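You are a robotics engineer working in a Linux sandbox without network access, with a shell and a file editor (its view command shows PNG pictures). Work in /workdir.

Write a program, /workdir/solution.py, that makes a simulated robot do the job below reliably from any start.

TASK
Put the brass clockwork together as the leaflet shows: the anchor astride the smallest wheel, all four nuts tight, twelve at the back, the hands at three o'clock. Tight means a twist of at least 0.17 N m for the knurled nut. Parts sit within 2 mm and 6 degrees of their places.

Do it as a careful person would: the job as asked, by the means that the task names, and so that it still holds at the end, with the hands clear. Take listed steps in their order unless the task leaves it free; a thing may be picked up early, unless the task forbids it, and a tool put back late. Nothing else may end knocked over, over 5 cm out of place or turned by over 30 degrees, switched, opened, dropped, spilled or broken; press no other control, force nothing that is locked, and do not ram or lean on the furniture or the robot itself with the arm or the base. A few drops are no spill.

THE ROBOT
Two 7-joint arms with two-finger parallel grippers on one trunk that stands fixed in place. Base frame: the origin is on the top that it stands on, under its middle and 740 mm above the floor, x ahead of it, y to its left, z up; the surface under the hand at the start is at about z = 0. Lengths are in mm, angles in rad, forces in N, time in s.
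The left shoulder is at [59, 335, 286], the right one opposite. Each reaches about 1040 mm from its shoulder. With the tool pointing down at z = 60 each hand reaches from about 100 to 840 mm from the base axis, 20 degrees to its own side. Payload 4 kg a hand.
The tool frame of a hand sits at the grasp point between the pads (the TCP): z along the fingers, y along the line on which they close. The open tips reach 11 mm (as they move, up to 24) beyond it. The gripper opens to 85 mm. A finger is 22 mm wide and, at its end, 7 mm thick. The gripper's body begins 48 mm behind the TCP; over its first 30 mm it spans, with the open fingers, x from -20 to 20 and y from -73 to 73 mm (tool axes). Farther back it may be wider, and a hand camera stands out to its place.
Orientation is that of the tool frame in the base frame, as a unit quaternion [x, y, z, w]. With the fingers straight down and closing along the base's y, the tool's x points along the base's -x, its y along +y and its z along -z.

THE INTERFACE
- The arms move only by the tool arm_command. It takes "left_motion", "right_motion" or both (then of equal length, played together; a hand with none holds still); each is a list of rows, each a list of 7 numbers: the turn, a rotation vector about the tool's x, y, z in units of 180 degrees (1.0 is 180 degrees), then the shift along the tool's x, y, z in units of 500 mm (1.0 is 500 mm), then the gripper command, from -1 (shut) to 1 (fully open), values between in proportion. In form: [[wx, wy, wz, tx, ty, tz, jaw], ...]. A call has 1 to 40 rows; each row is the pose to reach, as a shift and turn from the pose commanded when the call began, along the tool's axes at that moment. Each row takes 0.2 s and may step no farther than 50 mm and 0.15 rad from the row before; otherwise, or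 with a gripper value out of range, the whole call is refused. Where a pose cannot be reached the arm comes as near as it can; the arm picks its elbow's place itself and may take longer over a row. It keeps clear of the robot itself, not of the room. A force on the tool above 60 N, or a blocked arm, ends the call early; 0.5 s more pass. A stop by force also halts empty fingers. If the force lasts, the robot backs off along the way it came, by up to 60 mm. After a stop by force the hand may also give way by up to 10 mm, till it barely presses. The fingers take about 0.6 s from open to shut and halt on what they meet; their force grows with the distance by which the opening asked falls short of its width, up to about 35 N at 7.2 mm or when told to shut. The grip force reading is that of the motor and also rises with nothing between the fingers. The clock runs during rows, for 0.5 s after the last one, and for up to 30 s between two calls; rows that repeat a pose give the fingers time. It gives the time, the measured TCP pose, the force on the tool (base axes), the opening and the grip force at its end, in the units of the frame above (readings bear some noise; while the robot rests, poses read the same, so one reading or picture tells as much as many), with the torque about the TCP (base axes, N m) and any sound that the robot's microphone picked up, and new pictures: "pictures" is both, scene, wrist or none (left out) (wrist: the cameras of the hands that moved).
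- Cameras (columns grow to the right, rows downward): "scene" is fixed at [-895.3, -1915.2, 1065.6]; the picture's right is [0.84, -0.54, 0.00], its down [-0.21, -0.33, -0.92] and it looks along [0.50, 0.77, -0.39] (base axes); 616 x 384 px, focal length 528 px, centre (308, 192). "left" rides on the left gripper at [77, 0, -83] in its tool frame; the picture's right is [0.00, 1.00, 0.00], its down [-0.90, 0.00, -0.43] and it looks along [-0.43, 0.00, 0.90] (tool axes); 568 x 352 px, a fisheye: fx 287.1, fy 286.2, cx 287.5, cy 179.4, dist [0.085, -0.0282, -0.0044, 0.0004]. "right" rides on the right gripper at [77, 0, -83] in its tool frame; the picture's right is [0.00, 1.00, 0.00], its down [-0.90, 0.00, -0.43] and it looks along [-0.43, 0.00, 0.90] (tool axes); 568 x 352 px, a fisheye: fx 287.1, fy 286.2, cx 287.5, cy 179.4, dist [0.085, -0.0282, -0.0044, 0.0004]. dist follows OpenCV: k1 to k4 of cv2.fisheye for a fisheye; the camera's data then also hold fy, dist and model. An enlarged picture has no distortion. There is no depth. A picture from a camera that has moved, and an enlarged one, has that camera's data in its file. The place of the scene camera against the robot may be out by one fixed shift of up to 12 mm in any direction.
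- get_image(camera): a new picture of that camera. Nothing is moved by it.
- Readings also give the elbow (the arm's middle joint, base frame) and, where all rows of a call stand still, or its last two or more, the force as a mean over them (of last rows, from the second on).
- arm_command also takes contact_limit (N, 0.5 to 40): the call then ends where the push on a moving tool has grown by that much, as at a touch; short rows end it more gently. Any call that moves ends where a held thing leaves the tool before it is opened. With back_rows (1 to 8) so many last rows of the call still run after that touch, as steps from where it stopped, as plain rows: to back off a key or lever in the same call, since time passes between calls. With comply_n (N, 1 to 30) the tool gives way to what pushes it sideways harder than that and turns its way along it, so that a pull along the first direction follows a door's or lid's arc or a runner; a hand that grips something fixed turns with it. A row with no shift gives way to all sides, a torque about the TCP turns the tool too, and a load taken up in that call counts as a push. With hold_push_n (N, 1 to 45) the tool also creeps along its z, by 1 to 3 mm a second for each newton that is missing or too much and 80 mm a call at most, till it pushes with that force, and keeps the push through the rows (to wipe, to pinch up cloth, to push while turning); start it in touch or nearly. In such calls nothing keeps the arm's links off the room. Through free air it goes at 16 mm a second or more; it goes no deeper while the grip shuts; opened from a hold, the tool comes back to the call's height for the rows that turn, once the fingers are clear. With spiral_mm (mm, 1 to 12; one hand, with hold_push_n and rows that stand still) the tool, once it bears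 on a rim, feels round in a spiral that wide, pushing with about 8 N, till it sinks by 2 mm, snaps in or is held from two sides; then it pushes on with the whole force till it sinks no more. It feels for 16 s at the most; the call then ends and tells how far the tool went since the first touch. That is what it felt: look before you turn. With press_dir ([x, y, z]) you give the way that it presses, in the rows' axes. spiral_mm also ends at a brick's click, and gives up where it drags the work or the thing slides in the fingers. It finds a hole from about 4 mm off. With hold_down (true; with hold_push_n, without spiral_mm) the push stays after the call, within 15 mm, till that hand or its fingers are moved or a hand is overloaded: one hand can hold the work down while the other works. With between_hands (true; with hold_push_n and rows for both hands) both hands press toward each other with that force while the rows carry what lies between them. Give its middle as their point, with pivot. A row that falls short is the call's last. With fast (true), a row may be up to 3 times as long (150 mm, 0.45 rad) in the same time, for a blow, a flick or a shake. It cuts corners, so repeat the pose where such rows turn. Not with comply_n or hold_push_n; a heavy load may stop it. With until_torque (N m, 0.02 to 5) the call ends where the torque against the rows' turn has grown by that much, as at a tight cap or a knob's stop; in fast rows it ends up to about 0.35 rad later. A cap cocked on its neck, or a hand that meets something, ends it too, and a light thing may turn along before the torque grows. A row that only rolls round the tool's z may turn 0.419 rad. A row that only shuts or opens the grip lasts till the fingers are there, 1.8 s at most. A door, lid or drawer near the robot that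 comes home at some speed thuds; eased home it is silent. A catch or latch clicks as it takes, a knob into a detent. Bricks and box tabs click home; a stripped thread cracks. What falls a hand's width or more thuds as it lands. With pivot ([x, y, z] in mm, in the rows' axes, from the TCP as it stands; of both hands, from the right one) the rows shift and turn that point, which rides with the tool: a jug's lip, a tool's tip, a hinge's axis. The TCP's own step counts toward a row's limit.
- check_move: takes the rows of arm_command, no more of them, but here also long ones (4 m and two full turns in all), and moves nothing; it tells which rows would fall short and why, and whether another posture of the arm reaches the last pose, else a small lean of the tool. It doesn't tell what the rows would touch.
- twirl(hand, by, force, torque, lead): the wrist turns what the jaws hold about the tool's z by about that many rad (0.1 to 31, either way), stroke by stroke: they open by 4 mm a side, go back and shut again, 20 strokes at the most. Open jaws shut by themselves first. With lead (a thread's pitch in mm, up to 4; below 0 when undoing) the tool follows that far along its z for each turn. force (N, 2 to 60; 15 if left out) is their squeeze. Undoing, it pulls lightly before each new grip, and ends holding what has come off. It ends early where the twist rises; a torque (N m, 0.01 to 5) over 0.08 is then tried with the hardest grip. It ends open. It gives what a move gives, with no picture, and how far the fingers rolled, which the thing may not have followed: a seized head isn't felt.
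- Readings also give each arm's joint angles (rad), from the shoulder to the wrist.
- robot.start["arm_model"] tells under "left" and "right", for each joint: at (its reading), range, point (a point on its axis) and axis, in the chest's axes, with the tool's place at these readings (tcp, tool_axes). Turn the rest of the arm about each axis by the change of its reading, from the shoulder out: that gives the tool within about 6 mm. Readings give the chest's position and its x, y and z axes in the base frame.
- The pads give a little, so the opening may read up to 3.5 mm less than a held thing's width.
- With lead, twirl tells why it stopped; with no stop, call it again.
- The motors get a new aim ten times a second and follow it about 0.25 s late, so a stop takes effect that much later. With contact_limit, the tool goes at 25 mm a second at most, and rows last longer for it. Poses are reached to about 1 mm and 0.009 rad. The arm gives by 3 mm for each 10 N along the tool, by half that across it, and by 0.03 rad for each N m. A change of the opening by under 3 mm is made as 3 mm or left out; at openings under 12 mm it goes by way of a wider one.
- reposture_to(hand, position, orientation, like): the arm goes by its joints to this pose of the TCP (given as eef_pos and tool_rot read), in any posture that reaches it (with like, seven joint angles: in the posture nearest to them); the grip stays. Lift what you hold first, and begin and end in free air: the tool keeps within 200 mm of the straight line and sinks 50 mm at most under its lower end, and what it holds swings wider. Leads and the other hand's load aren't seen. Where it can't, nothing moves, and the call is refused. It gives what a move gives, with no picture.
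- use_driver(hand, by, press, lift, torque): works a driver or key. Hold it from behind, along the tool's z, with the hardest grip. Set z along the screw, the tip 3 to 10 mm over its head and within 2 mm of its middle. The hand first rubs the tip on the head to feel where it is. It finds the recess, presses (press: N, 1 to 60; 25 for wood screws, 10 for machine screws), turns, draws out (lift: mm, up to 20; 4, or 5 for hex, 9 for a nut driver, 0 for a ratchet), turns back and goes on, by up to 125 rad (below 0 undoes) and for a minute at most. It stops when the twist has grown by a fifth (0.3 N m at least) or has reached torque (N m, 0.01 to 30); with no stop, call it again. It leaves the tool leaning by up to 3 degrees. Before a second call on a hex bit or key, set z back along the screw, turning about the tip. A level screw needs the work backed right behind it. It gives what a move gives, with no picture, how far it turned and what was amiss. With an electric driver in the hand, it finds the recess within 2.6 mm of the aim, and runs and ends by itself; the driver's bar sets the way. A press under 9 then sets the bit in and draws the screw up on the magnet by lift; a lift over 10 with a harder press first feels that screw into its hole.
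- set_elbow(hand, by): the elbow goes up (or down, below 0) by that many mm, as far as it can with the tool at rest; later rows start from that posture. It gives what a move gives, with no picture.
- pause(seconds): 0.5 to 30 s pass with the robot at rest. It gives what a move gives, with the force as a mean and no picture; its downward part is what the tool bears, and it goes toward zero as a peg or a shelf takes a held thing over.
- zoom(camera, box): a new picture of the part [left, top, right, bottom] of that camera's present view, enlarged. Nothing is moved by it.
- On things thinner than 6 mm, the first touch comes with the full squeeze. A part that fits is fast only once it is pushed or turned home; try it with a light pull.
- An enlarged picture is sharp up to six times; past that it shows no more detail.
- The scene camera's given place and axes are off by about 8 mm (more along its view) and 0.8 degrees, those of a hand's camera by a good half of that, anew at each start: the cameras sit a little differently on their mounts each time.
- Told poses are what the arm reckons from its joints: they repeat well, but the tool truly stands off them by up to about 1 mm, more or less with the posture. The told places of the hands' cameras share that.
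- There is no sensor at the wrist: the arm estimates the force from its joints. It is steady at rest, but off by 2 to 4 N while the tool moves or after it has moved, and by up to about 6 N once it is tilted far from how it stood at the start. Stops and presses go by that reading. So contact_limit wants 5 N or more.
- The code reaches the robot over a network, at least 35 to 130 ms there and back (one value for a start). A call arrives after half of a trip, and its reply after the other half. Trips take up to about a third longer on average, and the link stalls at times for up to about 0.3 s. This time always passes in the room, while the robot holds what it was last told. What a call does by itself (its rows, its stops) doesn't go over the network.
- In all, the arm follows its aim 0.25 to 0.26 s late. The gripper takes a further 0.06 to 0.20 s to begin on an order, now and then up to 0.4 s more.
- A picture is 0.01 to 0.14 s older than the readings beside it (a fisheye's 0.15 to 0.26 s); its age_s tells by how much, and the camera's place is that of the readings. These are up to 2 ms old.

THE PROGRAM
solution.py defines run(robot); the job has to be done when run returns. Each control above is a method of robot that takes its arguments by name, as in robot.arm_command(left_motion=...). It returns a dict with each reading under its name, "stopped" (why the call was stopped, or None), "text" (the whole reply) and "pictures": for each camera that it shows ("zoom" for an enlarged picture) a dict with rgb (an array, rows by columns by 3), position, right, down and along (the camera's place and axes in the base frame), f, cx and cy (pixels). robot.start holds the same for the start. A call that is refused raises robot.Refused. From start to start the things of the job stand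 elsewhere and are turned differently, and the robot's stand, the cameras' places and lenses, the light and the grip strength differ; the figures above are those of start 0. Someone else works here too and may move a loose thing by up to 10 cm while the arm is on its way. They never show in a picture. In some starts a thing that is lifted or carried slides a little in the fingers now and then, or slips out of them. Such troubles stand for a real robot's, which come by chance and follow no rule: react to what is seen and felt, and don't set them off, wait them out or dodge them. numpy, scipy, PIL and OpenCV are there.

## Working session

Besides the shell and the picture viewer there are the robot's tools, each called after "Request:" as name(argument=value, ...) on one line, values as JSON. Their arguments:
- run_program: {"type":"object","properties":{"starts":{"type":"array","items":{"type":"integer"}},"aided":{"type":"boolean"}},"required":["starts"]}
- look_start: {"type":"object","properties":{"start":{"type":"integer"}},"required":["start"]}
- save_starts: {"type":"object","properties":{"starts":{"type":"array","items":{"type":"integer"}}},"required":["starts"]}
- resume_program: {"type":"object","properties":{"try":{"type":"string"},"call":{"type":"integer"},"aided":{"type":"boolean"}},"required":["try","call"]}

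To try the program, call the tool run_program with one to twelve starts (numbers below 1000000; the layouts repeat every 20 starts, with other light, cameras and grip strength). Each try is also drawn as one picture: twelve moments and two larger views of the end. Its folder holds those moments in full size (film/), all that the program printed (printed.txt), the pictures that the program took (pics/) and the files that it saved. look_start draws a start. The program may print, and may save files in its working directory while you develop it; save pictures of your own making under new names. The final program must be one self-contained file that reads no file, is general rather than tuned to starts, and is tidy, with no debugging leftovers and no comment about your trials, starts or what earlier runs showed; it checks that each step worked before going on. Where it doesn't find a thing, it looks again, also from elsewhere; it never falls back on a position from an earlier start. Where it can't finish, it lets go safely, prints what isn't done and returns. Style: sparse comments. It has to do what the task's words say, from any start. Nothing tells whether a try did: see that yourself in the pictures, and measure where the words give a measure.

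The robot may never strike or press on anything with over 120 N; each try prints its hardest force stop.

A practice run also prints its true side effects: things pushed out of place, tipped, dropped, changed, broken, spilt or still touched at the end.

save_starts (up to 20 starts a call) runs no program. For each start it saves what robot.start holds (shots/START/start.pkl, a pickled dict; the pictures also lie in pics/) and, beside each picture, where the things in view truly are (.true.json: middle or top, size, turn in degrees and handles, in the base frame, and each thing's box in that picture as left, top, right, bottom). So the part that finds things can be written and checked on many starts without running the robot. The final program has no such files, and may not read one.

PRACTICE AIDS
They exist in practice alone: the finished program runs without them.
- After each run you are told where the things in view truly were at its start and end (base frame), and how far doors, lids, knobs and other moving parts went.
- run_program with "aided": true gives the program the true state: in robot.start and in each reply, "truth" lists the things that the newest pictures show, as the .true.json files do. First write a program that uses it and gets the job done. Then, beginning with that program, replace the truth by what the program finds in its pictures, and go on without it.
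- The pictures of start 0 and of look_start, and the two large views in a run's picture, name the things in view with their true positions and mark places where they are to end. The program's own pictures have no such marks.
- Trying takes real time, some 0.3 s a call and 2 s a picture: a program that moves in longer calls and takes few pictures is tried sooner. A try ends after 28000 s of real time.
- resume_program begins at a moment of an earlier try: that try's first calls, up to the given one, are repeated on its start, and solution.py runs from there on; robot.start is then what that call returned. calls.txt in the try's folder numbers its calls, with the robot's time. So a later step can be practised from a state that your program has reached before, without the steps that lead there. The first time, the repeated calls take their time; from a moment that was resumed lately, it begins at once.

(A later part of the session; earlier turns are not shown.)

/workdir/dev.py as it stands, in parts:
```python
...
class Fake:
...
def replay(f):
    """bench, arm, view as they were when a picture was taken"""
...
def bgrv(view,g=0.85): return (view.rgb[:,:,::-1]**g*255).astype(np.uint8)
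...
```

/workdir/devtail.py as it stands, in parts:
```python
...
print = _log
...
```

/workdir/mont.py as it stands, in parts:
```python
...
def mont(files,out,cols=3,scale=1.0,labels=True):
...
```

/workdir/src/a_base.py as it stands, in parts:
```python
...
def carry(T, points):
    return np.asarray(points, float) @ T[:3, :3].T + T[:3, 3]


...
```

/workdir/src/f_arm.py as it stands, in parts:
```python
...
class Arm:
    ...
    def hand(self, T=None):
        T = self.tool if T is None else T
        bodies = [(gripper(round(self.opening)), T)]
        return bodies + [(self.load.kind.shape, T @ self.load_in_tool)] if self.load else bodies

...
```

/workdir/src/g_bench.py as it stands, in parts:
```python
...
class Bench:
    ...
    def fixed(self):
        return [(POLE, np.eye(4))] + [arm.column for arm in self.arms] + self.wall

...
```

```bash
cd /workdir && cat devtail.py x_main.py mk.py dev.py build.sh lg sb tt.py t4.py; ls runs | tail -30
```

```text
# ---- dev hooks
import pickle as _pk, time as _time, traceback as _tb
np.set_printoptions(precision=2, suppress=True, linewidth=200)
_B = [None]; _N = [0]
def _log(*a):
    t = _B[0].arms[0].readings['time'] if _B[0] else 0
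    with open('log.txt', 'a') as f:
        f.write(f'{t:6.1f} {_time.time() - _T0:5.0f} ' + ' '.join(str(x) for x in a) + '\n')
_T0 = _time.time()
_say = print
print = _log
_init = Bench.__init__
def _i(self, robot):
    _init(self, robot); _B[0] = self
Bench.__init__ = _i
_zoom = Arm.zoom
def _z(self, box):
    picture = self.robot.zoom(camera=self.side, box=[float(x) for x in box])['pictures']['zoom']
    b = _B[0]; _N[0] += 1
    import sys
    who = [f.name for f in _tb.extract_stack()[:-1] if f.name not in ('look', 'look_wide', '<listcomp>')][-1]
    d = dict(picture={**picture, 'rgb': cv2.imencode('.png', picture['rgb'])[1]}, side=self.side, who=who, readings={k: v for k, v in self.readings.items() if k not in ('pictures', 'truth')},
             arms=[(a.mount, a.gains, a.width, b.things.index(a.load) if a.load in b.things else None, a.load_in_tool) for a in b.arms],
             things=[(t.kind.name, t.T, t.seated) for t in b.things], outline=b.outline, wall=b.wall[1][1] if b.wall else None)
    _pk.dump(d, open(f'v{_N[0]:03d}.pkl', 'wb'))
    _log(f'   [v{_N[0]:03d} {who} {self.side}]')
    return View(picture, told_camera(picture) @ self.mount, self.gains, self.hand()[:1])
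Arm.zoom = _z
def show(b):
    for t in b.things:
        print(f'  {t.kind.name:13s}', t.middle.round(1), 'yaw %.0f tilt %.0f' % (np.degrees(heading(t.T[:3, 0])), np.degrees(tilt_of(t.T))), 'score %.2f' % getattr(t, 'score', 0))
def checkpoint(b, name):
    _pk.dump(dict(arms=[(a.mount, a.gains, a.width, b.things.index(a.load) if a.load in b.things else None, a.load_in_tool, a.camera_in_tool) for a in b.arms],
                  things=[(t.kind.name, t.T, t.seated, t.oriented) for t in b.things], outline=b.outline, wall=b.wall[1][1], arm_model=b.arms[0].robot.start['arm_model'],
                  pictures={a.side: {**a.lens, 'rgb': np.zeros(a.lens['rgb'].shape[:2] + (0,))} for a in b.arms},
                  steps=[b.things.index(s.part) if s.part in b.things else None for s in b.steps]), open(f'ck_{name}.pkl', 'wb'))
    print(f'== checkpoint {name} after call {_C[0]}')
_C = [0]
class _Count:
    def __init__(s, r): s._r = r; s.start = r.start; s.Refused = r.Refused
    def __getattr__(s, n):
        f = getattr(s._r, n)
        def g(**k):
            _C[0] += 1
            return f(**k)
        return g
def restore(robot, blob):
    d = _pk.loads(blob); robot.start = dict(robot.start); robot.start['arm_model'] = d['arm_model']; robot.start['pictures'] = d['pictures']
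    b = Job(robot); K = {k.name: k for k in [*PARTS, BLOCK, TRAY, REST]}
    for name, T, seated, oriented in d['things']:
        t = Thing(K[name], T); t.seated, t.oriented = seated, oriented; b.things.append(t)
    for a, (m, g, w, l, H, c) in zip(b.arms, d['arms']):
        a.mount, a.gains, a.width, a.load, a.load_in_tool, a.camera_in_tool = m, g, w, (None if l is None else b.things[l]), H, c
    b.outline = d['outline']; b.wall = [(LEAFLET, d['wall'] @ LEAFLET_LEAN), (WALL, d['wall'])]
    for s, k in zip(b.steps, d['steps']): s.part = None if k is None else b.things[k]
    return b
_send = Arm.send
def _s(self, poses, **options):
    start = self.tool
    stop = _send(self, poses, **options)
    if stop and not options:
        _log('   !!', self.side, stop, '| from', self.polar(start), 'to', self.polar(poses[-1]), 'got', self.polar(self.tool), 'joints', self.reading('joint angles'), 'elbow', self.reading('elbow'),
             'model elbow', self.joints(self.tool)[0].round(), self.readings['text'][:200].replace('\n', ' '))
    return stop
Arm.send = _s
_call = Arm.call
def _c(self, name, **a):
    try:
        return _call(self, name, **a)
    except Refusal as e:
        _log('   !!', self.side, e, self.polar(self.tool), a.get('position')); raise
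Arm.call = _c
_move = Arm.move
def _m(self, goal):
    g0 = gap(self.tool, goal)
    _move(self, goal)
    if VERBOSE: _log('      move', g0 * [1, 1, 1, 1e3, 1e3, 1e3], '->', gap(self.tool, goal) * [1, 1, 1, 1e3, 1e3, 1e3])
Arm.move = _m
VERBOSE = False

def run(robot):
    robot = _Count(robot)
    try:
        if BLOB:
            b = restore(robot, BLOB); _C[0] = CALLS
        else:
            b = Job(robot)
            b.persist(b.prepare)
            show(b)
        for n, step in enumerate(b.steps[:LAST]):
            if step.part is None and n not in SKIP:
                checkpoint(b, n)
                b.persist(b.assemble, step)
        checkpoint(b, LAST)
        _say('ALL DONE')
    except Exception:
        print(_tb.format_exc()); _say(_tb.format_exc()[-100:])
"""mk.py [last step] [run dir] [checkpoint]"""
import sys,subprocess,re,os
last=int(sys.argv[1]) if len(sys.argv)>1 else 99; blob=b''; calls=0
if len(sys.argv)>3:
    blob=open(f'{sys.argv[2]}/ck_{sys.argv[3]}.pkl','rb').read()
    calls=int(re.findall(rf'checkpoint {sys.argv[3]} after call (\d+)',open(sys.argv[2]+'/log.txt').read())[-1]); print('resume at call',calls)
open('x_cfg.py','w').write(f'\nBLOB={blob!r}\nCALLS={calls}\nLAST={last}\nSKIP=()\n'+os.environ.get('X','')+'\n')
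subprocess.run(['./build.sh','devtail.py','x_cfg.py','x_main.py'])
import glob,pickle,os,sys,time
for _f in sorted(glob.glob('/workdir/src/*.py')):
    exec(compile(open(_f).read(),_f,'exec'),globals())
np.set_printoptions(precision=2,suppress=True,linewidth=200)
from mont import mont
import tt
def loadr(f): return pickle.load(open(f,'rb'))
told=told_camera
def pic(f): return list(loadr(f)['pictures'].values())[0]
KINDS={k.name:k for k in [*PARTS,BLOCK,TRAY,REST]}
class Fake:
    Refused=KeyError
    def __init__(s,n): s.start=loadr(f'/workdir/shots/{n%20}/start.pkl')
def replay(f):
    """bench, arm, view as they were when a picture was taken"""
    d=loadr(f); n=int(os.path.dirname(f).split('start')[-1].split('_')[0])
    b=globals().get('Job',Bench)(Fake(n)); b.arms[0].readings.update(d['readings']); b.outline=d['outline']
    for name,T,seated in d['things']:
        t=Thing(KINDS[name],T); t.seated=seated; b.things.append(t)
    if d.get('wall') is not None: b.wall=[(LEAFLET,d['wall']@LEAFLET_LEAN),(WALL,d['wall'])]
    for a,(m,g,w,l,H) in zip(b.arms,d['arms']):
        a.mount,a.gains,a.width,a.load,a.load_in_tool=m,g,w,(None if l is None else b.things[l]),H
    arm=b.arms[d['side']=='right']; p=dict(d['picture']); p['rgb']=cv2.imdecode(p['rgb'],1)
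    v=View(p,told(p)@arm.mount,arm.gains,arm.hand()[:1]); v.picture=p; v.who=d['who']
    return b,arm,v
def bgrv(view,g=0.85): return (view.rgb[:,:,::-1]**g*255).astype(np.uint8)
PAL=np.array([[0,90,0],[0,200,255],[0,70,150],[150,200,230],[255,255,255],[90,0,90],[255,80,0],[0,0,255],[0,0,0]])
def paintim(P): 
    P=P[...,:8]; return (PAL[P.argmax(2)]*P.max(2)[...,None]).astype(np.uint8)
def overlay(view,scene,scale=2,spacing=5,crop=None,others=()):
    im=cv2.resize(bgrv(view),None,fx=scale,fy=scale,interpolation=cv2.INTER_CUBIC)
    for n,(shape,T) in enumerate(scene):
        local,normal,trust,p0,p1=view.edge_points(shape,T,scene[:n]+scene[n+1:]+list(others),spacing)
        if not len(local): continue
        uv=view.project(carry(T,local)); off,st=view.find_edges(uv,normal,p0,p1,2)
        for q,o,s in zip(uv,off,st):
            good=(s>0.15 and abs(o)<1.2)
            cv2.circle(im,tuple(np.rint(((q+0.5)*scale-0.5)*16).astype(int)),12,(255,255,0) if good else (255,0,255),-1,cv2.LINE_AA,4)
    if crop is not None:
        u=(view.project(np.array(crop[0],float))*scale).astype(int); r=crop[1]
        im=cv2.getRectSubPix(im,(2*r,2*r),(float(u[0]),float(u[1])))
    return im
def show(b):
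    for t in b.things:
        print(f'  {t.kind.name:13s}', t.middle.round(1), 'yaw %.0f tilt %.0f' % (np.degrees(heading(t.T[:3, 0])), np.degrees(tilt_of(t.T))), 'score %.2f' % getattr(t, 'score', 0))
#!/bin/bash
# build.sh [tail files...]
cd /workdir; cat src/*.py "$@" > solution.py; python -c "import ast;ast.parse(open('solution.py').read())"
#!/bin/bash
# lg run [from-checkpoint]: short log
d=$(ls -d /workdir/runs/$1*|head -1); sed -n "/${2:-.}/,\$p" $d/log.txt | grep -v -E ' move |\[v[0-9]' | cut -c1-${W:-170}
#!/bin/bash
# sb run: setbacks per start
for d in /workdir/runs/$1*; do echo "## $(basename $d) $(tail -1 $d/log.txt | cut -c1-13)"; awk '/== checkpoint/{c=$5} /Setback: |!!|Error|given up/{$1="";$2=""; print "  ["c"]" substr($0,2,'${W:-70}')}' $d/log.txt | uniq -c | sed 's/^ *1  / /;s/^ */ /' | head -${N:-12}; done
import json,sys,glob
def things(s):
    out={}
    for c in ['scene','left','right']:
        for t in json.load(open(f'shots/{s}/pics/000_{c}.true.json'))['things']:
            k=(t['name'],tuple(t['centre']))
            out[k]=t
    return list(out.values())
if __name__=='__main__':
  import pickle
  for s in range(20):
    st=pickle.load(open(f'shots/{s}/start.pkl','rb'))
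    print('---',s,st['left_eef_pos'],st['right_eef_pos'],st['chest position'])
    for t in things(s):
        print('  ',t['name'],t['centre'],t['size'],t['yaw'],t['tilt'],t['foot_top_z'],{k:v for k,v in t.items() if k not in('name','centre','size','yaw','tilt','foot_top_z','box')} or '')
from dev import *
def views(R,name):
    out=[]
    for f in sorted(glob.glob(R+'v*.pkl')):
        d=loadr(f)
        if d['who']!='look_at': continue
        b,arm,v=replay(f)
        th=min([t for t in b.things if t.kind in PARTS],key=lambda t:norm(v.project(t.middle)-284)+1e3*(v.project(t.middle)[0]>1e4))
        if th.kind.name==name: out.append((f,b,arm,v,th))
    return out
if __name__=='__main__':
  V=views('runs/016_start23/','nut')+views('runs/016_start24/','nut')[:1]
  for r,bore in ((12.5,3.35),(12.7,3.35),(12.85,3.35),(13,3.35),(12.85,3.2),(12.85,3.5)):
    sh=Shape([disc(r,0,11.9,SHINY,bore=bore)]); o=[]
    for f,b,arm,v,th in V:
        T=yawed(0,th.T[:3,3])
        F=fit([v],sh,T,(4,4,4,.003,.003,.1),b.backdrop(arm,th),(20,12,8,5,3,2.5,2.5))
        o.append('%.2f z %.2f'%(F.share,F.T[2,3]-(arm.tool[2,3]-fingertip(25)-2.5 if arm.load else 0)))
    print(r,bore,o)
007_start3
008_start3
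009_start3
010_start22
010_start26
010_start27
011_start22
011_start26
011_start30
012_start23
013_start23
014_start23
015_start23
016_start23
016_start24
017_start23
018_start23
019_start23
020_start40
020_start41
020_start42
020_start46
020_start47
020_start48
020_start49
020_start51
020_start52
020_start54
020_start55
020_start56
```

```bash
cd /workdir && N=14 ./sb 020; ls runs/020_start40 | grep -v '^v' | tr '\n' ' '
```

```text
## 020_start40 
 [0] Setback: the great wheel is not where it was
 [1] Setback: the centre wheel left the fingers
 9   [1] Setback: the centre wheel does not go home
 [1] many setbacks
## 020_start41  973.1  1189 
 [2] Setback: the third wheel left the fingers
 [7] Setback: the pillar left the fingers
 [8] Setback: no free way for the left arm
 [14] Setback: the dial left the fingers
## 020_start42 
 3   [1] Setback: no free way for the right arm
 7   [1] Setback: no room to look
 [1] many setbacks
## 020_start46 
 3   [] viewpoint given up: no free way for the left arm
 6   [0] Setback: the block was not where it had been
 10   [3] Setback: no grip on the escape wheel
 [3] many setbacks
## 020_start47 
 10   [4] Setback: no grip on the anchor
 [4] many setbacks
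## 020_start48 
 [0] Setback: the great wheel does not go home
 [0] Setback: the great wheel sits amiss
 2   [1] Setback: the centre wheel does not go home
 [2] Setback: the third wheel does not go home
 [5] Setback: the pillar does not go home
 [10] Setback: the nut is not where it was
 2   [11] Setback: the nut is not where it was
 [15] Setback: the hour hand sits amiss
 [15] Setback: the hour hand is not where it was
 [15] !! right reposture_to was refused: it found no way there; nothing mov
 6   [15] viewpoint given up: no free way for the right arm
 [15] !! right reposture_to was refused: it found no way there; nothing mov
 [15] !! right the arm fell short | from [ 2.62 159.87 314.8 0.21 -0.07 0.3
 [15] viewpoint given up: the arm fell short
## 020_start49 
 [0] Setback: the great wheel is not where it was
 3   [2] viewpoint given up: no free way for the left arm
 [2] Setback: the third wheel has been moved
 2   [2] Setback: the third wheel is not where it was
 [4] !! left reposture_to was refused: it found no way there; nothing move
 [5] Setback: the pillar left the fingers
 3   [5] Setback: no grip on the pillar
 [5] Setback: the pillar left the fingers
 [5] Setback: no grip on the pillar
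 3   [6] Setback: no grip on the pillar
 10   [7] Setback: no grip on the pillar
 [7] many setbacks
## 020_start51 
 7   [] Setback: the left camera did not see the block well enough
 [2] Setback: the third wheel has been moved
 10   [9] Setback: no grip on the front plate
 [9] many setbacks
## 020_start52 
 3   [] viewpoint given up: no free way for the left arm
 2   [0] Setback: the great wheel does not go home
 [1] Setback: the centre wheel sits amiss
 [2] Setback: the third wheel does not go home
 [4] !! left reposture_to was refused: it found no way there; nothing move
 [5] Setback: the pillar does not go home
 [8] Setback: the pillar does not go home
 10   [9] Setback: no grip on the front plate
 [9] many setbacks
## 020_start54 
 10   [3] Setback: no grip on the escape wheel
 [3] many setbacks
## 020_start55 
 [2] Setback: the third wheel is not where it was
 2   [3] Setback: no free way for the left arm
 [3] Setback: no free way for the right arm
 3   [3] Setback: no free way for the left arm
 [3] Setback: no free way for the right arm
 2   [3] Setback: no free way for the left arm
 [3] Setback: no free way for the right arm
 [3] many setbacks
## 020_start56 
 10   [4] Setback: no grip on the anchor
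 [4] many setbacks
calls.txt ck_0.pkl ck_1.pkl film film.png log.txt pics printed.txt solution.py 
```

```bash
cd /workdir && W=230 ./lg 020_start40 'checkpoint 0 ' | head -70
```

```text
 111.3   120 == checkpoint 0 after call 48
 117.4   126 great wheel: share 0.15 tilt 0.582 moved [ -0.61   1.58   1.26  43.17 -20.9  -34.7 ]
 120.2   129 Setback: the great wheel is not where it was
 123.8   134 great wheel: share 0.85 tilt 0.000 moved [ 0.48 -0.14  0.45 -4.13 -4.78  1.41]
 126.1   137 great wheel: share 0.79 tilt 0.000 moved [-0.06 -0.04  0.44 -0.   -0.    0.61]
 132.2   142 gripped 10.4 36.9 [0.5, -1.9, 0.6] [-0.54 -0.02  0.18 -0.    0.    0.  ]
 137.7   154 great wheel in hand: share 0.69 0.74 moved [ -0.38   0.15   0.3   -8.31 -15.45   0.11]
 137.7   156 block: share 0.94 moved [-0.72  0.73  0.04  0.    0.    3.09]
 137.7   157 guide: share 0.68 moved [ 0.11  0.01  0.01 -0.   -0.   -0.08]
 145.5   166 lowered True [ 0.17  0.14  2.01 -0.    0.   -0.  ] [-0.1, -0.3, 0.8]
 148.7   170 great wheel: share 0.78 tilt 0.000 moved [-0.15  0.3  -0.91  1.99 -4.61  0.46]
 148.7   170 confirm [-0.14  0.3   1.11 -0.    0.   -0.  ]
 148.7   170 == checkpoint 1 after call 74
 153.5   177 centre wheel: share 0.86 tilt 0.080 moved [  0.91  -2.31   0.53 -59.17   4.26  22.42]
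 155.8   180 centre wheel: share 0.72 tilt 0.078 moved [ 0.22 -0.29  1.71  2.3  -1.23 -1.05]
 161.7   185 gripped 10.4 37.1 [0.1, 0.0, 1.3] [-0.02 -0.3  -0.14  0.    0.01  0.  ]
 163.0   187 Setback: the centre wheel left the fingers
 170.7   198 centre wheel: share 0.64 tilt 0.066 moved [-1.08 -0.03  0.19 10.78 32.1   1.07]
 173.0   201 centre wheel: share 0.52 tilt 0.000 moved [  1.7   -1.3    1.81 -39.92 -52.39  -3.54]
 178.9   206 gripped 10.4 37.0 [1.3, -0.9, 1.9] [-0.36 -0.22  0.08  0.   -0.01 -0.  ]
 184.1   218 centre wheel in hand: share 0.60 0.60 moved [-0.56  0.32  0.01 -0.04  0.01  0.81]
 184.1   222 block: share 0.81 moved [-0.33  0.05  0.05  0.    0.   -0.18]
 184.1   224 guide: share 0.75 moved [-0.21 -0.07  0.01  0.   -0.   -0.  ]
 195.7   237 lowered True [-0.34 -0.02  8.17 -0.    0.   -0.01] [2.0, -1.3, 2.9]
 212.8   270 felt [-0.54 -0.82  7.97  0.   -0.01 -0.  ] [5.4, 3.3, 6.1] ['the left tool went since the first touch: [-0.3, -0.9, -0.3]']
 214.6   274 Setback: the centre wheel does not go home
 221.6   283 lowered True [ 0.64 -0.44  8.07 -0.   -0.    0.  ] [0.3, -0.9, -0.2]
 227.9   291 centre wheel: share 0.81 tilt 0.059 moved [  1.87   1.23  -0.64  45.98 -36.16   1.63]
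 230.2   294 centre wheel: share 0.48 tilt 0.000 moved [ -1.4   -1.35   1.22 -42.36  40.84   0.73]
 236.1   298 gripped 10.4 37.2 [-0.6, -1.7, 1.2] [ 0.16  0.04  0.25 -0.    0.   -0.  ]
 241.7   309 centre wheel in hand: share 0.58 0.58 moved [ 0.21  0.38  0.3   0.03  0.01 -1.38]
 241.7   314 block: share 0.83 moved [-0.05 -0.11 -0.01  0.   -0.    0.29]
 241.7   315 guide: share 0.64 moved [-0.06  0.02  0.01 -0.   -0.   -0.  ]
 255.2   330 lowered True [-0.27  0.24  8.35 -0.   -0.    0.  ] [0.2, -0.6, 0.2]
 262.1   343 felt [-1.27 -0.36  7.95 -0.01 -0.01 -0.  ] [1.8, 1.0, 0.7] ['the left tool went since the first touch: [-1.3, -0.5, -0.1]', 'stopped in row 3 (left hand): it sank and bears again, or is held from two sides; the comman
 263.9   345 Setback: the centre wheel does not go home
 266.0   351 centre wheel in hand: share 0.61 0.61 moved [-0.23 -0.67 -0.1  -0.05 -0.    1.41]
 266.0   355 block: share 0.84 moved [-0.48  0.34  0.02  0.   -0.    0.33]
 266.0   356 guide: share 0.67 moved [ 0.07  0.    0.01 -0.   -0.   -0.  ]
 279.0   370 lowered True [-0.45  0.34  8.22 -0.    0.    0.01] [1.8, -1.9, 1.7]
 287.0   383 felt [ 0.45  0.14  7.82 -0.    0.01 -0.  ] [-0.2, -1.3, 0.0] ['the left tool went since the first touch: [0.9, 0.1, -0.2]', 'stopped in row 3 (left hand): it sank and bears again, or is held from two sides; the comman
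 288.8   386 Setback: the centre wheel does not go home
 290.6   391 centre wheel in hand: share 0.57 0.57 moved [-0.12 -0.13  0.03 -0.02  0.02 -3.96]
 290.6   394 block: share 0.84 moved [-0.21  0.06 -0.01  0.   -0.   -0.22]
 290.6   395 guide: share 0.78 moved [-0.07  0.12  0.01 -0.   -0.   -0.  ]
 299.2   402 lowered True [-0.35  0.46  8.   -0.    0.    0.  ] [0.2, -1.9, 3.1]
 306.5   414 felt [-1.15 -0.14  7.6  -0.01 -0.01  0.01] [1.5, 0.2, 2.2] ['the left tool went since the first touch: [-1.4, -0.2, -0.1]', 'stopped in row 3 (left hand): it sank and bears again, or is held from two sides; the comman
 308.2   417 Setback: the centre wheel does not go home
 314.9   425 lowered True [ 0.3   0.03  8.01  0.   -0.    0.  ] [-1.1, -1.9, 2.0]
 329.4   436 centre wheel: share 0.86 tilt 0.043 moved [ -0.47  -0.99  -0.45 -30.39  36.77  -8.64]
 331.6   438 centre wheel: share 0.61 tilt 0.000 moved [  0.74   0.6    0.86  26.98 -33.88   0.78]
 337.7   442 gripped 10.4 36.7 [-0.1, 0.4, 1.0] [-0.06 -0.08 -0.08  0.   -0.   -0.  ]
 341.7   449 centre wheel in hand: share 0.56 0.63 moved [-0.06  0.36  1.03 12.23  2.65  2.71]
 341.7   450 block: share 0.86 moved [ 0.82 -0.56 -0.05  0.   -0.   -4.87]
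 341.7   451 guide: share 0.66 moved [-0.01 -0.05  0.01  0.   -0.    0.  ]
 348.4   461 lowered True [-0.07 -0.43  6.94  0.   -0.   -0.  ] [-1.0, -0.3, 1.4]
 355.0   474 felt [-0.77 -1.33  6.94  0.02 -0.02 -0.  ] [-1.9, -0.6, 0.2] ['the right tool went since the first touch: [-0.9, -1.1, -0.2]', 'stopped in row 3 (right hand): it sank and bears again, or is held from two sides; the co
 356.8   476 Setback: the centre wheel does not go home
 359.4   483 centre wheel in hand: share 0.62 0.62 moved [-0.16 -0.25 -0.3  -0.05  0.03 -2.84]
 359.4   487 block: share 0.85 moved [-0.08 -0.29 -0.01  0.   -0.    0.6 ]
 359.4   488 guide: share 0.70 moved [-0.06 -0.08  0.01  0.   -0.   -0.  ]
 368.4   497 lowered True [-0.29 -0.22  7.24  0.01  0.    0.  ] [-1.0, -0.2, 0.9]
 376.9   513 felt [-1.49  0.08  7.04  0.01 -0.01 -0.01] [0.0, -0.2, -0.6] ['the right tool went since the first touch: [-1.2, 0.1, -0.3]', 'stopped in row 3 (right hand): it sank and bears again, or is held from two sides; the com
 378.7   516 Setback: the centre wheel does not go home
 382.7   525 centre wheel in hand: share 0.59 0.59 moved [-0.64  0.04 -0.21 -0.01 -0.03  2.49]
 382.7   528 block: share 0.82 moved [-0.01  0.23  0.02 -0.   -0.    0.26]
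 382.7   529 guide: share 0.54 moved [-0.05  0.05 -0.   -0.   -0.   -0.  ]
 392.6   541 lowered True [ 0.12 -0.39  7.15 -0.   -0.   -0.  ] [-0.5, 0.5, 1.3]
 409.8   576 felt [ 0.12 -1.59  6.65  0.01 -0.   -0.03] [-1.1, -1.3, 8.8] ['the right tool went since the first touch: [0.2, -1.1, -0.6]']
 411.6   578 Setback: the centre wheel does not go home
```

```bash
cd /workdir && cat mont.py; grep -n '\[v' runs/020_start40/log.txt | sed -n 25,60p | awk '{print $1,$2,$4,$5,$6}' | tr '\n' ';'; cat runs/020_start40/printed.txt | tail -40; python tt.py | sed -n '/--- 0 /,/--- 1 /p'
```

```text
import sys,cv2,numpy as np
def mont(files,out,cols=3,scale=1.0,labels=True):
    ims=[cv2.imread(f) if isinstance(f,str) else f for f in files]
    ims=[cv2.resize(i,None,fx=scale,fy=scale,interpolation=cv2.INTER_CUBIC if scale>1 else cv2.INTER_AREA) for i in ims]
    h=max(i.shape[0] for i in ims); w=max(i.shape[1] for i in ims)
    rows=(len(ims)+cols-1)//cols
    M=np.zeros((rows*h,cols*w,3),np.uint8)
    for k,i in enumerate(ims):
        r,c=divmod(k,cols); M[r*h:r*h+i.shape[0],c*w:c*w+i.shape[1]]=i
        if labels and isinstance(files[k],str):
            cv2.putText(M,files[k][-28:],(c*w+3,r*h+12),0,0.4,(0,0,255),1)
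    cv2.imwrite(out,M)
if __name__=='__main__':
    mont(sys.argv[4:],sys.argv[1],int(sys.argv[2]),float(sys.argv[3]))
50: 123.8 [v025 look_at left];52: 126.1 [v026 look_at left];55: 137.7 [v027 look_at left];57: 137.7 [v028 sight_seat left];59: 137.7 [v029 sight_seat left];62: 148.7 [v030 look_at left];66: 153.5 [v031 fetch left];67: 153.5 [v032 look_at left];69: 155.8 [v033 look_at left];73: 166.2 [v034 search_near left];74: 170.7 [v035 fetch left];75: 170.7 [v036 look_at left];77: 173.0 [v037 look_at left];80: 184.1 [v038 look_at left];82: 184.1 [v039 sight_seat left];84: 184.1 [v040 sight_seat left];90: 227.9 [v041 fetch left];91: 227.9 [v042 look_at left];93: 230.2 [v043 look_at left];96: 241.7 [v044 look_at left];98: 241.7 [v045 sight_seat left];100: 241.7 [v046 sight_seat left];105: 266.0 [v047 look_at left];107: 266.0 [v048 sight_seat left];109: 266.0 [v049 sight_seat left];114: 290.6 [v050 look_at left];116: 290.6 [v051 sight_seat left];118: 290.6 [v052 sight_seat left];124: 329.4 [v053 fetch right];125: 329.4 [v054 look_at right];127: 331.6 [v055 look_at right];130: 341.7 [v056 look_at right];132: 341.7 [v057 sight_seat right];134: 341.7 [v058 sight_seat right];139: 359.4 [v059 look_at right];141: 359.4 [v060 sight_seat right]; line 1646, in persist
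    raise Setback('too many setbacks')
<run_path>.Setback: too many setbacks

--- 0 [425.8, 173.5, 266.2] [466.1, -279.6, 350.2] [-0.0, 0.1, 285.8]
   movement block [331.0, -4.0, 46.0] [190.0, 190.0, 91.0] -91.0 0 [0.0, 91.0] 
   great wheel [406.0, 210.0, 33.0] [75.0, 75.0, 50.0] 145.0 0 [8.0, 58.0] 
   centre wheel [384.0, 341.0, 33.0] [63.0, 63.0, 50.0] -122.0 5 [5.0, 62.0] 
   third wheel [248.0, 155.0, 20.0] [53.0, 53.0, 50.0] -113.0 53 [-21.0, 61.0] 
   escape wheel [285.0, 252.0, 33.0] [44.0, 44.0, 50.0] 20.0 0 [8.0, 58.0] 
   anchor [52.0, 236.0, 25.0] [26.0, 45.0, 50.0] -143.0 0 [0.0, 50.0] 
   pillar [149.0, -53.0, 26.0] [20.0, 20.0, 51.0] -173.0 0 [0.0, 51.0] 
   pillar [120.0, -379.0, 26.0] [20.0, 20.0, 51.0] 42.0 0 [0.0, 51.0] 
   pillar [249.0, -262.0, 26.0] [20.0, 20.0, 51.0] 98.0 0 [0.0, 51.0] 
   pillar [341.0, -153.0, 26.0] [20.0, 20.0, 51.0] 146.0 0 [0.0, 51.0] 
   front plate [475.0, -246.0, 27.0] [156.0, 156.0, 37.0] -80.0 0 [9.0, 46.0] 
   clock face [507.0, 36.0, 7.0] [120.0, 120.0, 13.0] -91.0 0 [0.0, 13.0] 
   hour hand [536.0, 142.0, 5.0] [18.0, 47.0, 10.0] 94.0 0 [0.0, 11.0] 
   minute hand [520.0, 263.0, 5.0] [14.0, 61.0, 10.0] -69.0 0 [0.0, 11.0] 
   knurled nut [93.0, -26.0, 6.0] [25.0, 25.0, 12.0] -23.0 0 [0.0, 12.0] 
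   knurled nut [90.0, -119.0, 6.0] [25.0, 25.0, 12.0] 59.0 0 [0.0, 12.0] 
--- 1 [421.5, 182.8, 347.7] [417.2, -193.4, 347.2] [0.0, 0.1, 285.8]
```

```bash
cd /workdir && cat > w1.py <<'E'
from dev import *
import sys
R=sys.argv[1]; ims=[]
for n in sys.argv[2:]:
    b,arm,v=replay(f'runs/{R}/v{int(n):03d}.pkl')
    im=cv2.resize(bgrv(v),(420,420)); cv2.putText(im,f'{n} {v.who}',(4,14),0,0.5,(0,0,255),1); ims.append(im)
mont(ims,'v/a.png',min(4,len(ims)))
E
python w1.py 020_start40 25 30 32 33 36 37 38 39 42 43 44 45
```

```text
(no output)
```

View /workdir/v/a.png

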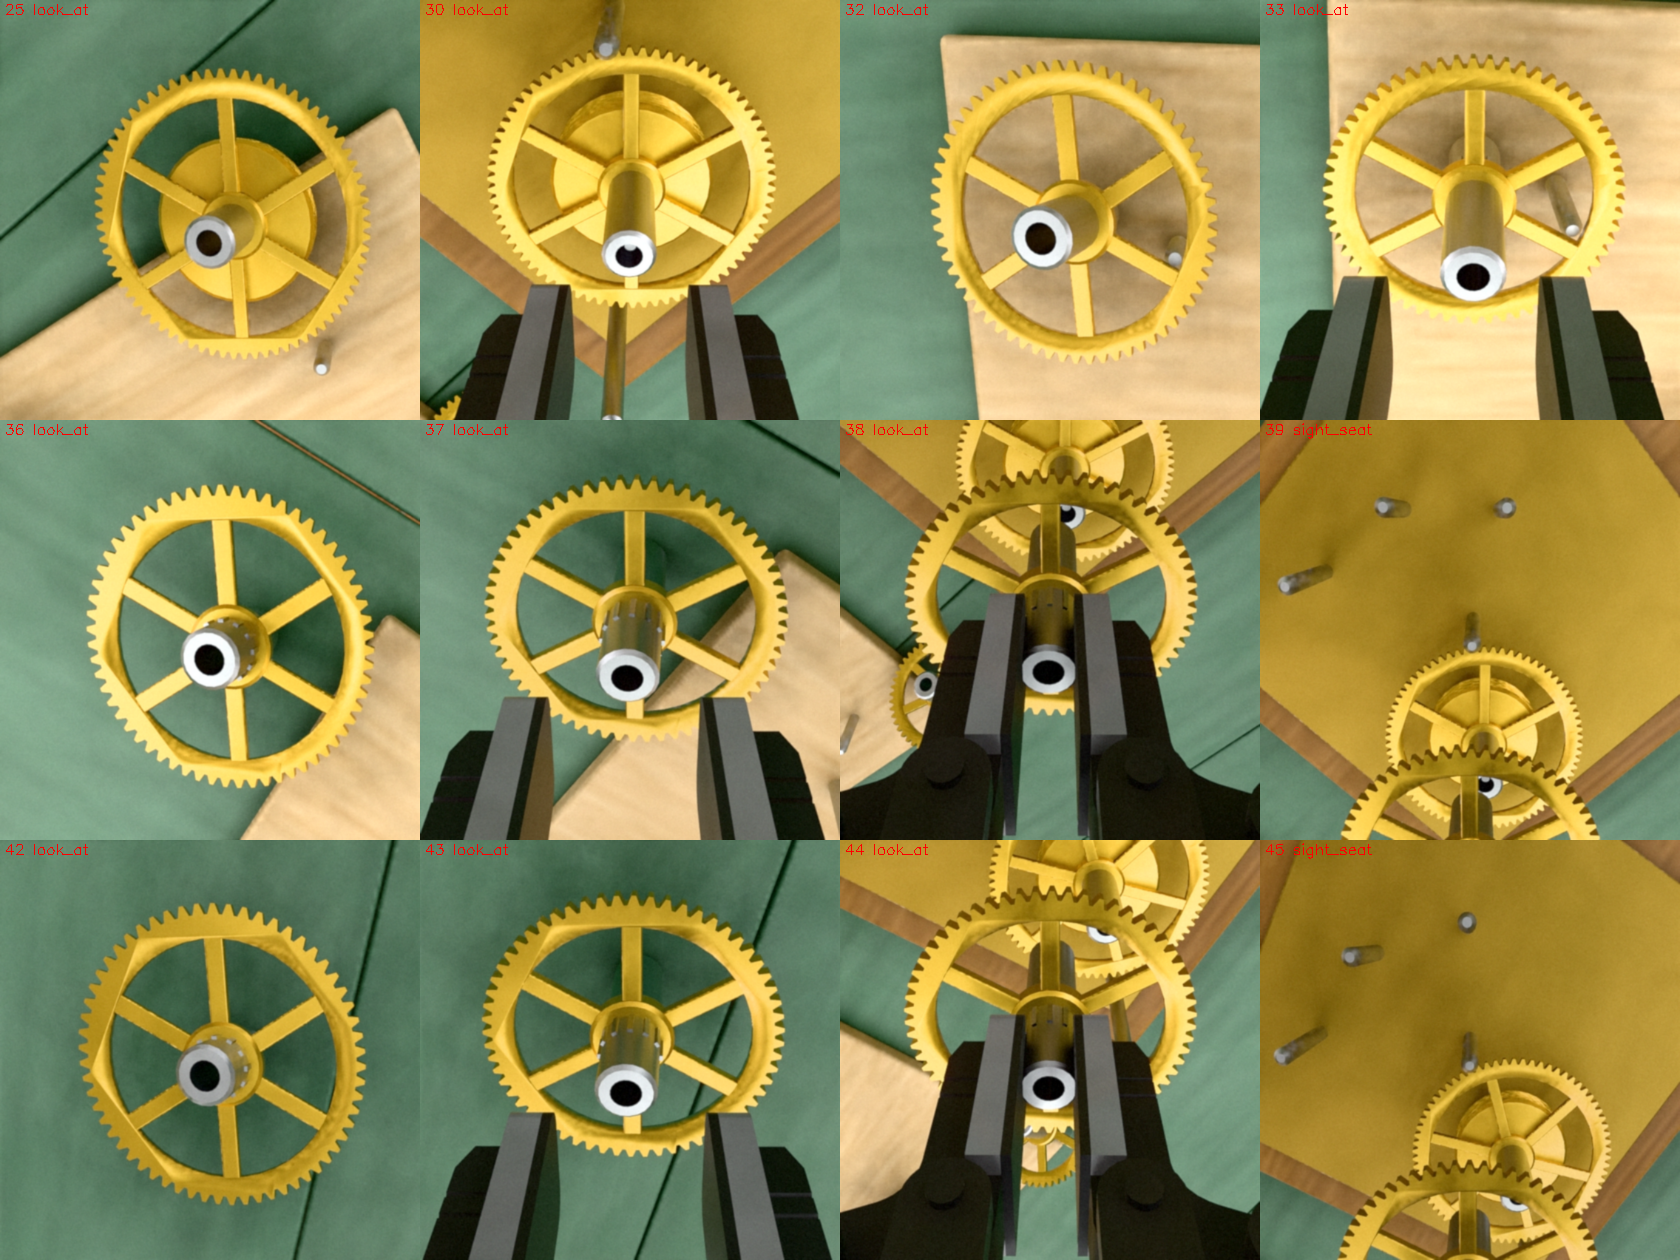

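```bash
cd /workdir
cat > w2.py <<'E'
from dev import *
def last(R): return sorted(glob.glob(f'runs/{R}/v*.pkl'))[-1]
def plan_map(b,extra=(),name='v/map.png',s=0.7):
    im=np.full((int(1000*s),int(1500*s),3),255,np.uint8)
    px=lambda p:(int((750-p[1])*s),int((900-p[0])*s))
    if b.outline is not None: cv2.polylines(im,[np.array([px(p) for p in b.outline[:,0]])],True,(0,160,0),1)
    for bodies,col in ((b.bodies(),(0,120,200)),(b.fixed(),(100,100,100)),(extra,(255,0,0))):
        for sh,T in bodies:
            for p in carry(T,sh.skin): cv2.circle(im,px(p),0,col,-1)
    for t in b.things: cv2.putText(im,t.kind.name[:6],px(t.middle),0,0.4,(0,0,0),1)
    cv2.imwrite(name,im); return im
if __name__=='__main__':
    ims=[]
    for s in (42,46,47,49,51,52,54,55,56):
        b,arm,v=replay(last(f'020_start{s}'))
        im=plan_map(b,[x for a in b.arms for x in a.hand()],s=0.42); cv2.putText(im,str(s),(5,20),0,0.7,(0,0,255),2); ims.append(im)
    mont(ims,'v/a.png',3)
E
python w2.py
```

```text
(no output)
```

View /workdir/v/a.png

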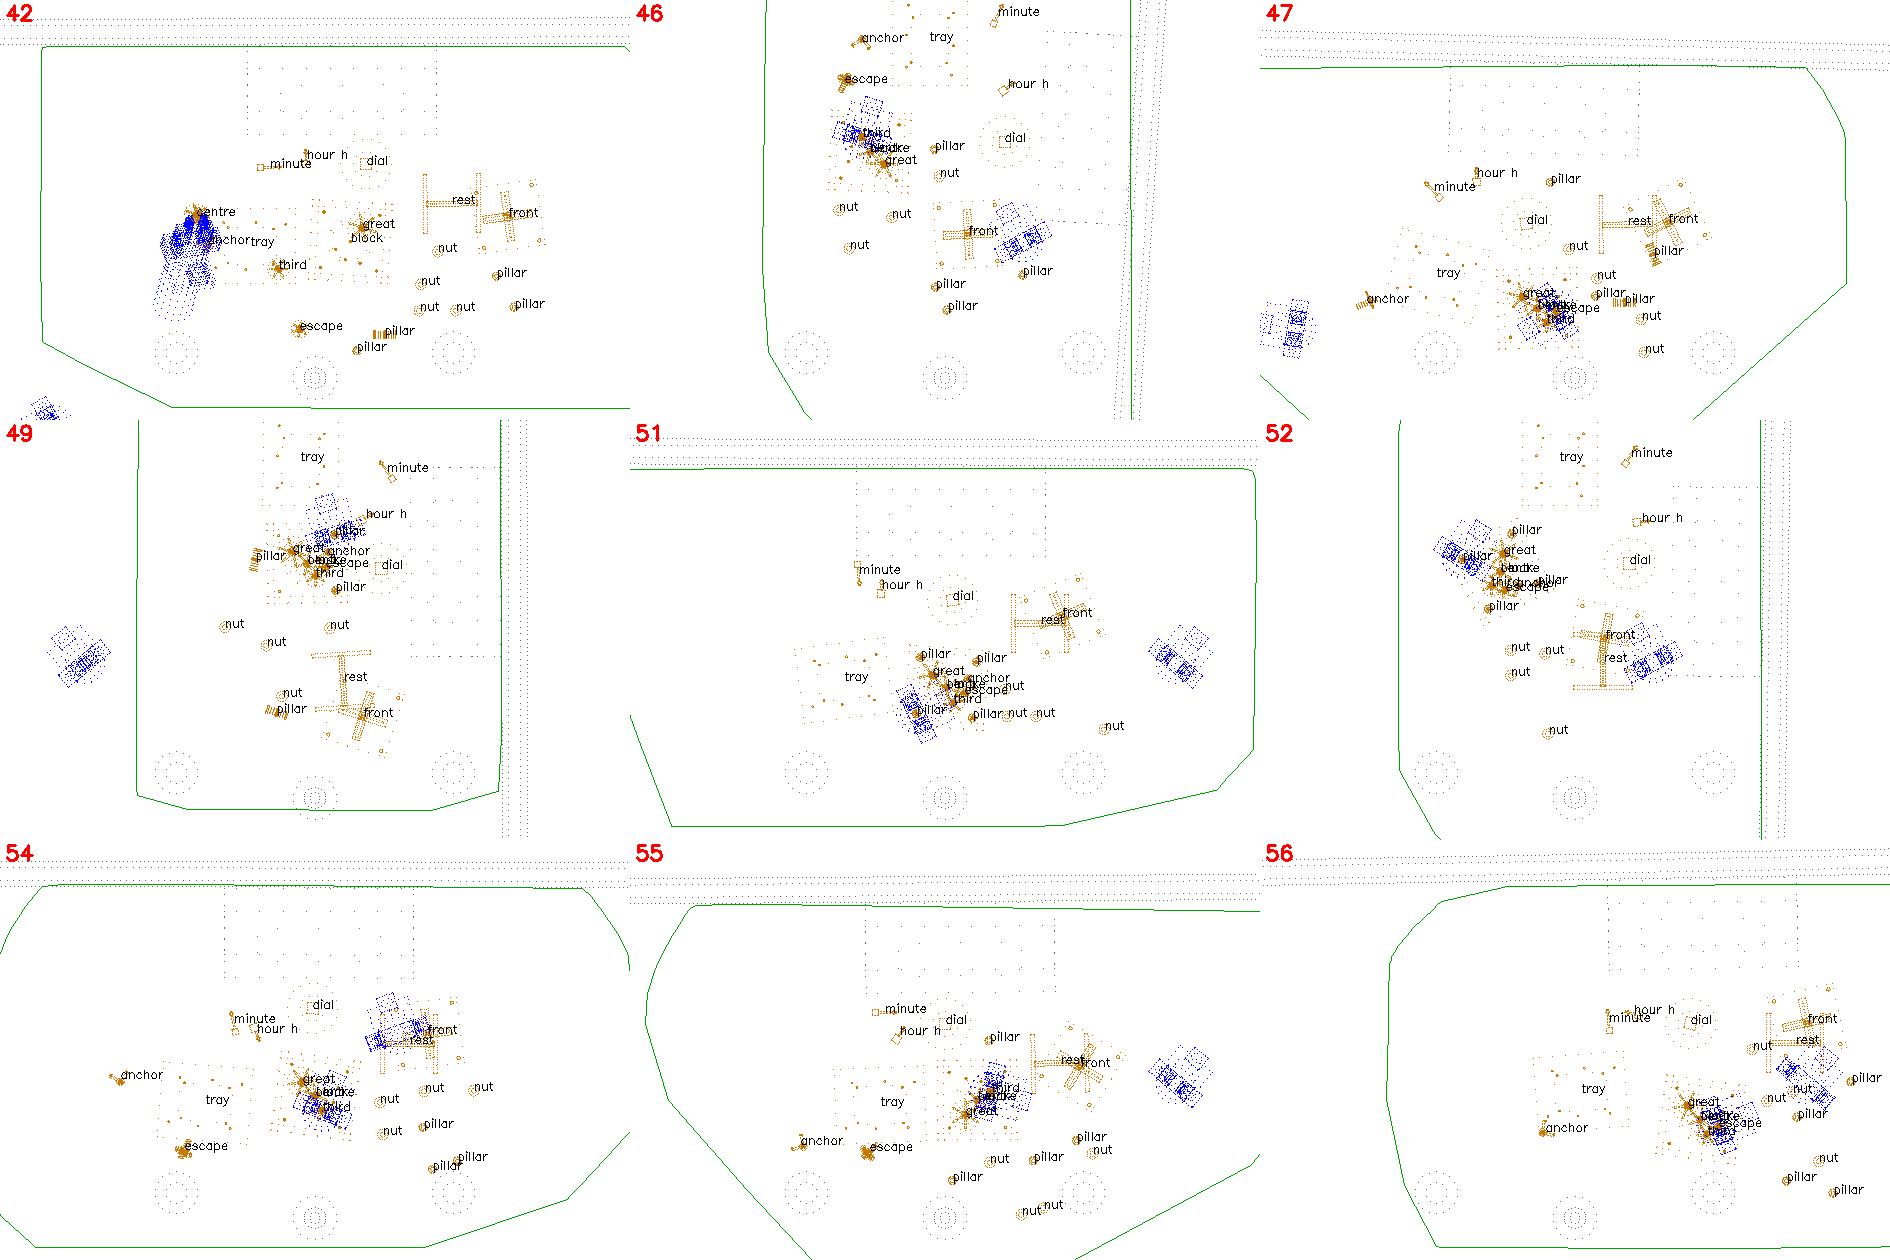

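```bash
cd /workdir && python -c "
from dev import *
s=Fake(0).start
print(s['arm_model']['left']['range'], s['arm_model']['right']['range'])"; W=150 ./lg 020_start48 | grep -v -E '^ *[0-9.]+ +[0-9]+    [a-z]' | cut -c1-7,14- | head -48
```

```text
[[-3.05433, 3.05433], [-2.19911, 2.19911], [-3.05433, 3.05433], [0.03491, 2.53073], [-3.05433, 3.05433], [-2.04204, 2.04204], [-3.05433, 3.05433]] [[-3.05433, 3.05433], [-2.19911, 2.19911], [-3.05433, 3.05433], [0.03491, 2.53073], [-3.05433, 3.05433], [-2.04204, 2.04204], [-3.05433, 3.05433]]
  29.6 left [-1.05  3.57 -4.53  0.53 -4.94 -9.19] 4.1525451804832585
  65.9 right [-3.45  0.04 -1.12 -0.71  7.53  5.68] 1.6670706305667178
 115.1   block         [266.2  16.6  45.1] yaw 94 tilt 0 score 0.65
 115.1   tray          [316.1 252.6  13.8] yaw 0 tilt 0 score 0.89
 115.1   nut           [ 255.9 -158.6    5.9] yaw -0 tilt 0 score 0.92
 115.1   escape wheel  [261.5 265.9  32.9] yaw 30 tilt 1 score 0.77
 115.1   anchor        [162.9 348.9  25. ] yaw -17 tilt 0 score 0.76
 115.1   third wheel   [210.7 181.6  20.4] yaw -69 tilt 52 score 0.61
 115.1   dial          [460.4  18.    6.6] yaw -2 tilt 0 score 0.85
 115.1   pillar        [460.6 -73.4  25.5] yaw 0 tilt 0 score 0.81
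 115.1   great wheel   [441.  212.9  24.7] yaw -2 tilt 0 score 0.80
 115.1   hour hand     [471.5 128.2   5. ] yaw 3 tilt 0 score 0.74
 115.1   minute hand   [514.3 226.5   5. ] yaw 59 tilt 0 score 0.72
 115.1   centre wheel  [429.5 366.1  24.2] yaw 53 tilt 0 score 0.70
 115.1   front plate   [ 385.5 -259.7   21.6] yaw 80 tilt 1 score 0.87
 115.1   rest          [ 413.5 -224.6    4.5] yaw 2 tilt 0 score 0.53
 115.1   pillar        [  50.1 -246.9   25.5] yaw 0 tilt 0 score 0.87
 115.1   nut           [ 227.3 -229.8    5.9] yaw -0 tilt 0 score 0.83
 115.1   nut           [ 199.6 -174.8    5.9] yaw 0 tilt 0 score 0.80
 115.1   pillar        [ 372.2 -123.    25.5] yaw -0 tilt 0 score 0.79
 115.1   nut           [ 355.4 -411.9    5.9] yaw 0 tilt 0 score 0.87
 115.1   pillar        [ 423.7 -118.3   25.5] yaw 0 tilt 0 score 0.83
 115.1 == checkpoint 0 after call 47
 121.2 great wheel: share 0.87 tilt 0.000 moved [ 0.63 -0.25  2.18  0.09 -3.21 -1.73]
 123.5 great wheel: share 0.79 tilt 0.000 moved [ 0.06 -0.16  0.19 -0.   -0.    0.01]
 129.4 gripped 10.4 39.0 [0.1, -0.9, 2.4] [ 0.1  -0.01  0.48  0.   -0.01  0.  ]
 135.1 great wheel in hand: share 0.76 0.76 moved [ 0.87  0.38  0.08 -0.02  0.05 -3.52]
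 135.1 block: share 0.60 moved [-1.96 -1.15  0.01  0.   -0.    0.39]
 135.1 guide: share 0.88 moved [-0.37  0.15  0.02 -0.   -0.   -0.1 ]
 143.8 lowered True [ 0.06  0.1  18.82  0.   -0.01 -0.  ] [0.2, -2.5, -1.8]
 153.4 felt [ 0.76 -0.2   2.32  0.01  0.01  0.  ] [-1.9, -1.2, 1.3] ['the left tool went since the first touch: [0.5, -0.1, -0.5]', 'head pan, t
 155.1 Setback: the great wheel does not go home
 156.9 great wheel in hand: share 0.70 0.79 moved [ 0.52  0.   -0.05  0.46 17.04  3.47]
 156.9 block: share 0.72 moved [ 0.06 -0.38  0.02 -0.    0.   -1.6 ]
 156.9 guide: share 0.53 moved [-0.26  0.21  0.01 -0.   -0.    0.03]
 165.9 lowered True [ 0.31 -0.18  2.24  0.   -0.    0.  ] [-1.5, -1.5, 3.2]
 176.9 felt [-1.29  2.92  1.94  0.01  0.   -0.01] [-0.4, -0.6, 0.3] ['the left tool went since the first touch: [-1.5, 2.6, -0.5]', 'head pan, t
 180.4 great wheel: share 0.83 tilt 0.000 moved [ 0.32 -0.54  0.22 -8.14 -3.87  4.82]
 180.4 confirm [-1.46  3.02  2.17 -0.    0.   -0.  ]
 180.4 Setback: the great wheel sits amiss
 184.0 great wheel: share 0.81 tilt 0.000 moved [ 0.36 -0.21 -0.18 -0.    0.    0.78]
 186.3 great wheel: share 0.79 tilt 0.000 moved [-0.19 -0.11  1.01  0.01  0.   -0.64]
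 192.5 gripped 10.4 38.7 [0.6, -2.2, 2.5] [-0.72  0.21 -0.12  0.   -0.    0.  ]
 197.1 great wheel in hand: share 0.36 0.73 moved [  4.72   0.21  -0.03   5.47 152.62   0.23]
 197.1 block: share 0.68 moved [-1.85  2.1   0.01 -0.    0.    1.98]
 197.1 guide: share 0.38 moved [ 0.09  0.08 -0.   -0.    0.    0.13]
 204.7 lowered True [-0.27  0.2   2.59 -0.    0.    0.01] [-1.9, -0.9, 3.2]
 221.9 felt [ 0.53 -0.1   1.99  0.02  0.03 -0.02] [-7.9, 4.3, 3.5] ['the left tool went since the first touch: [0.8, -0.1, -0.7]', 'head pan, ti
```

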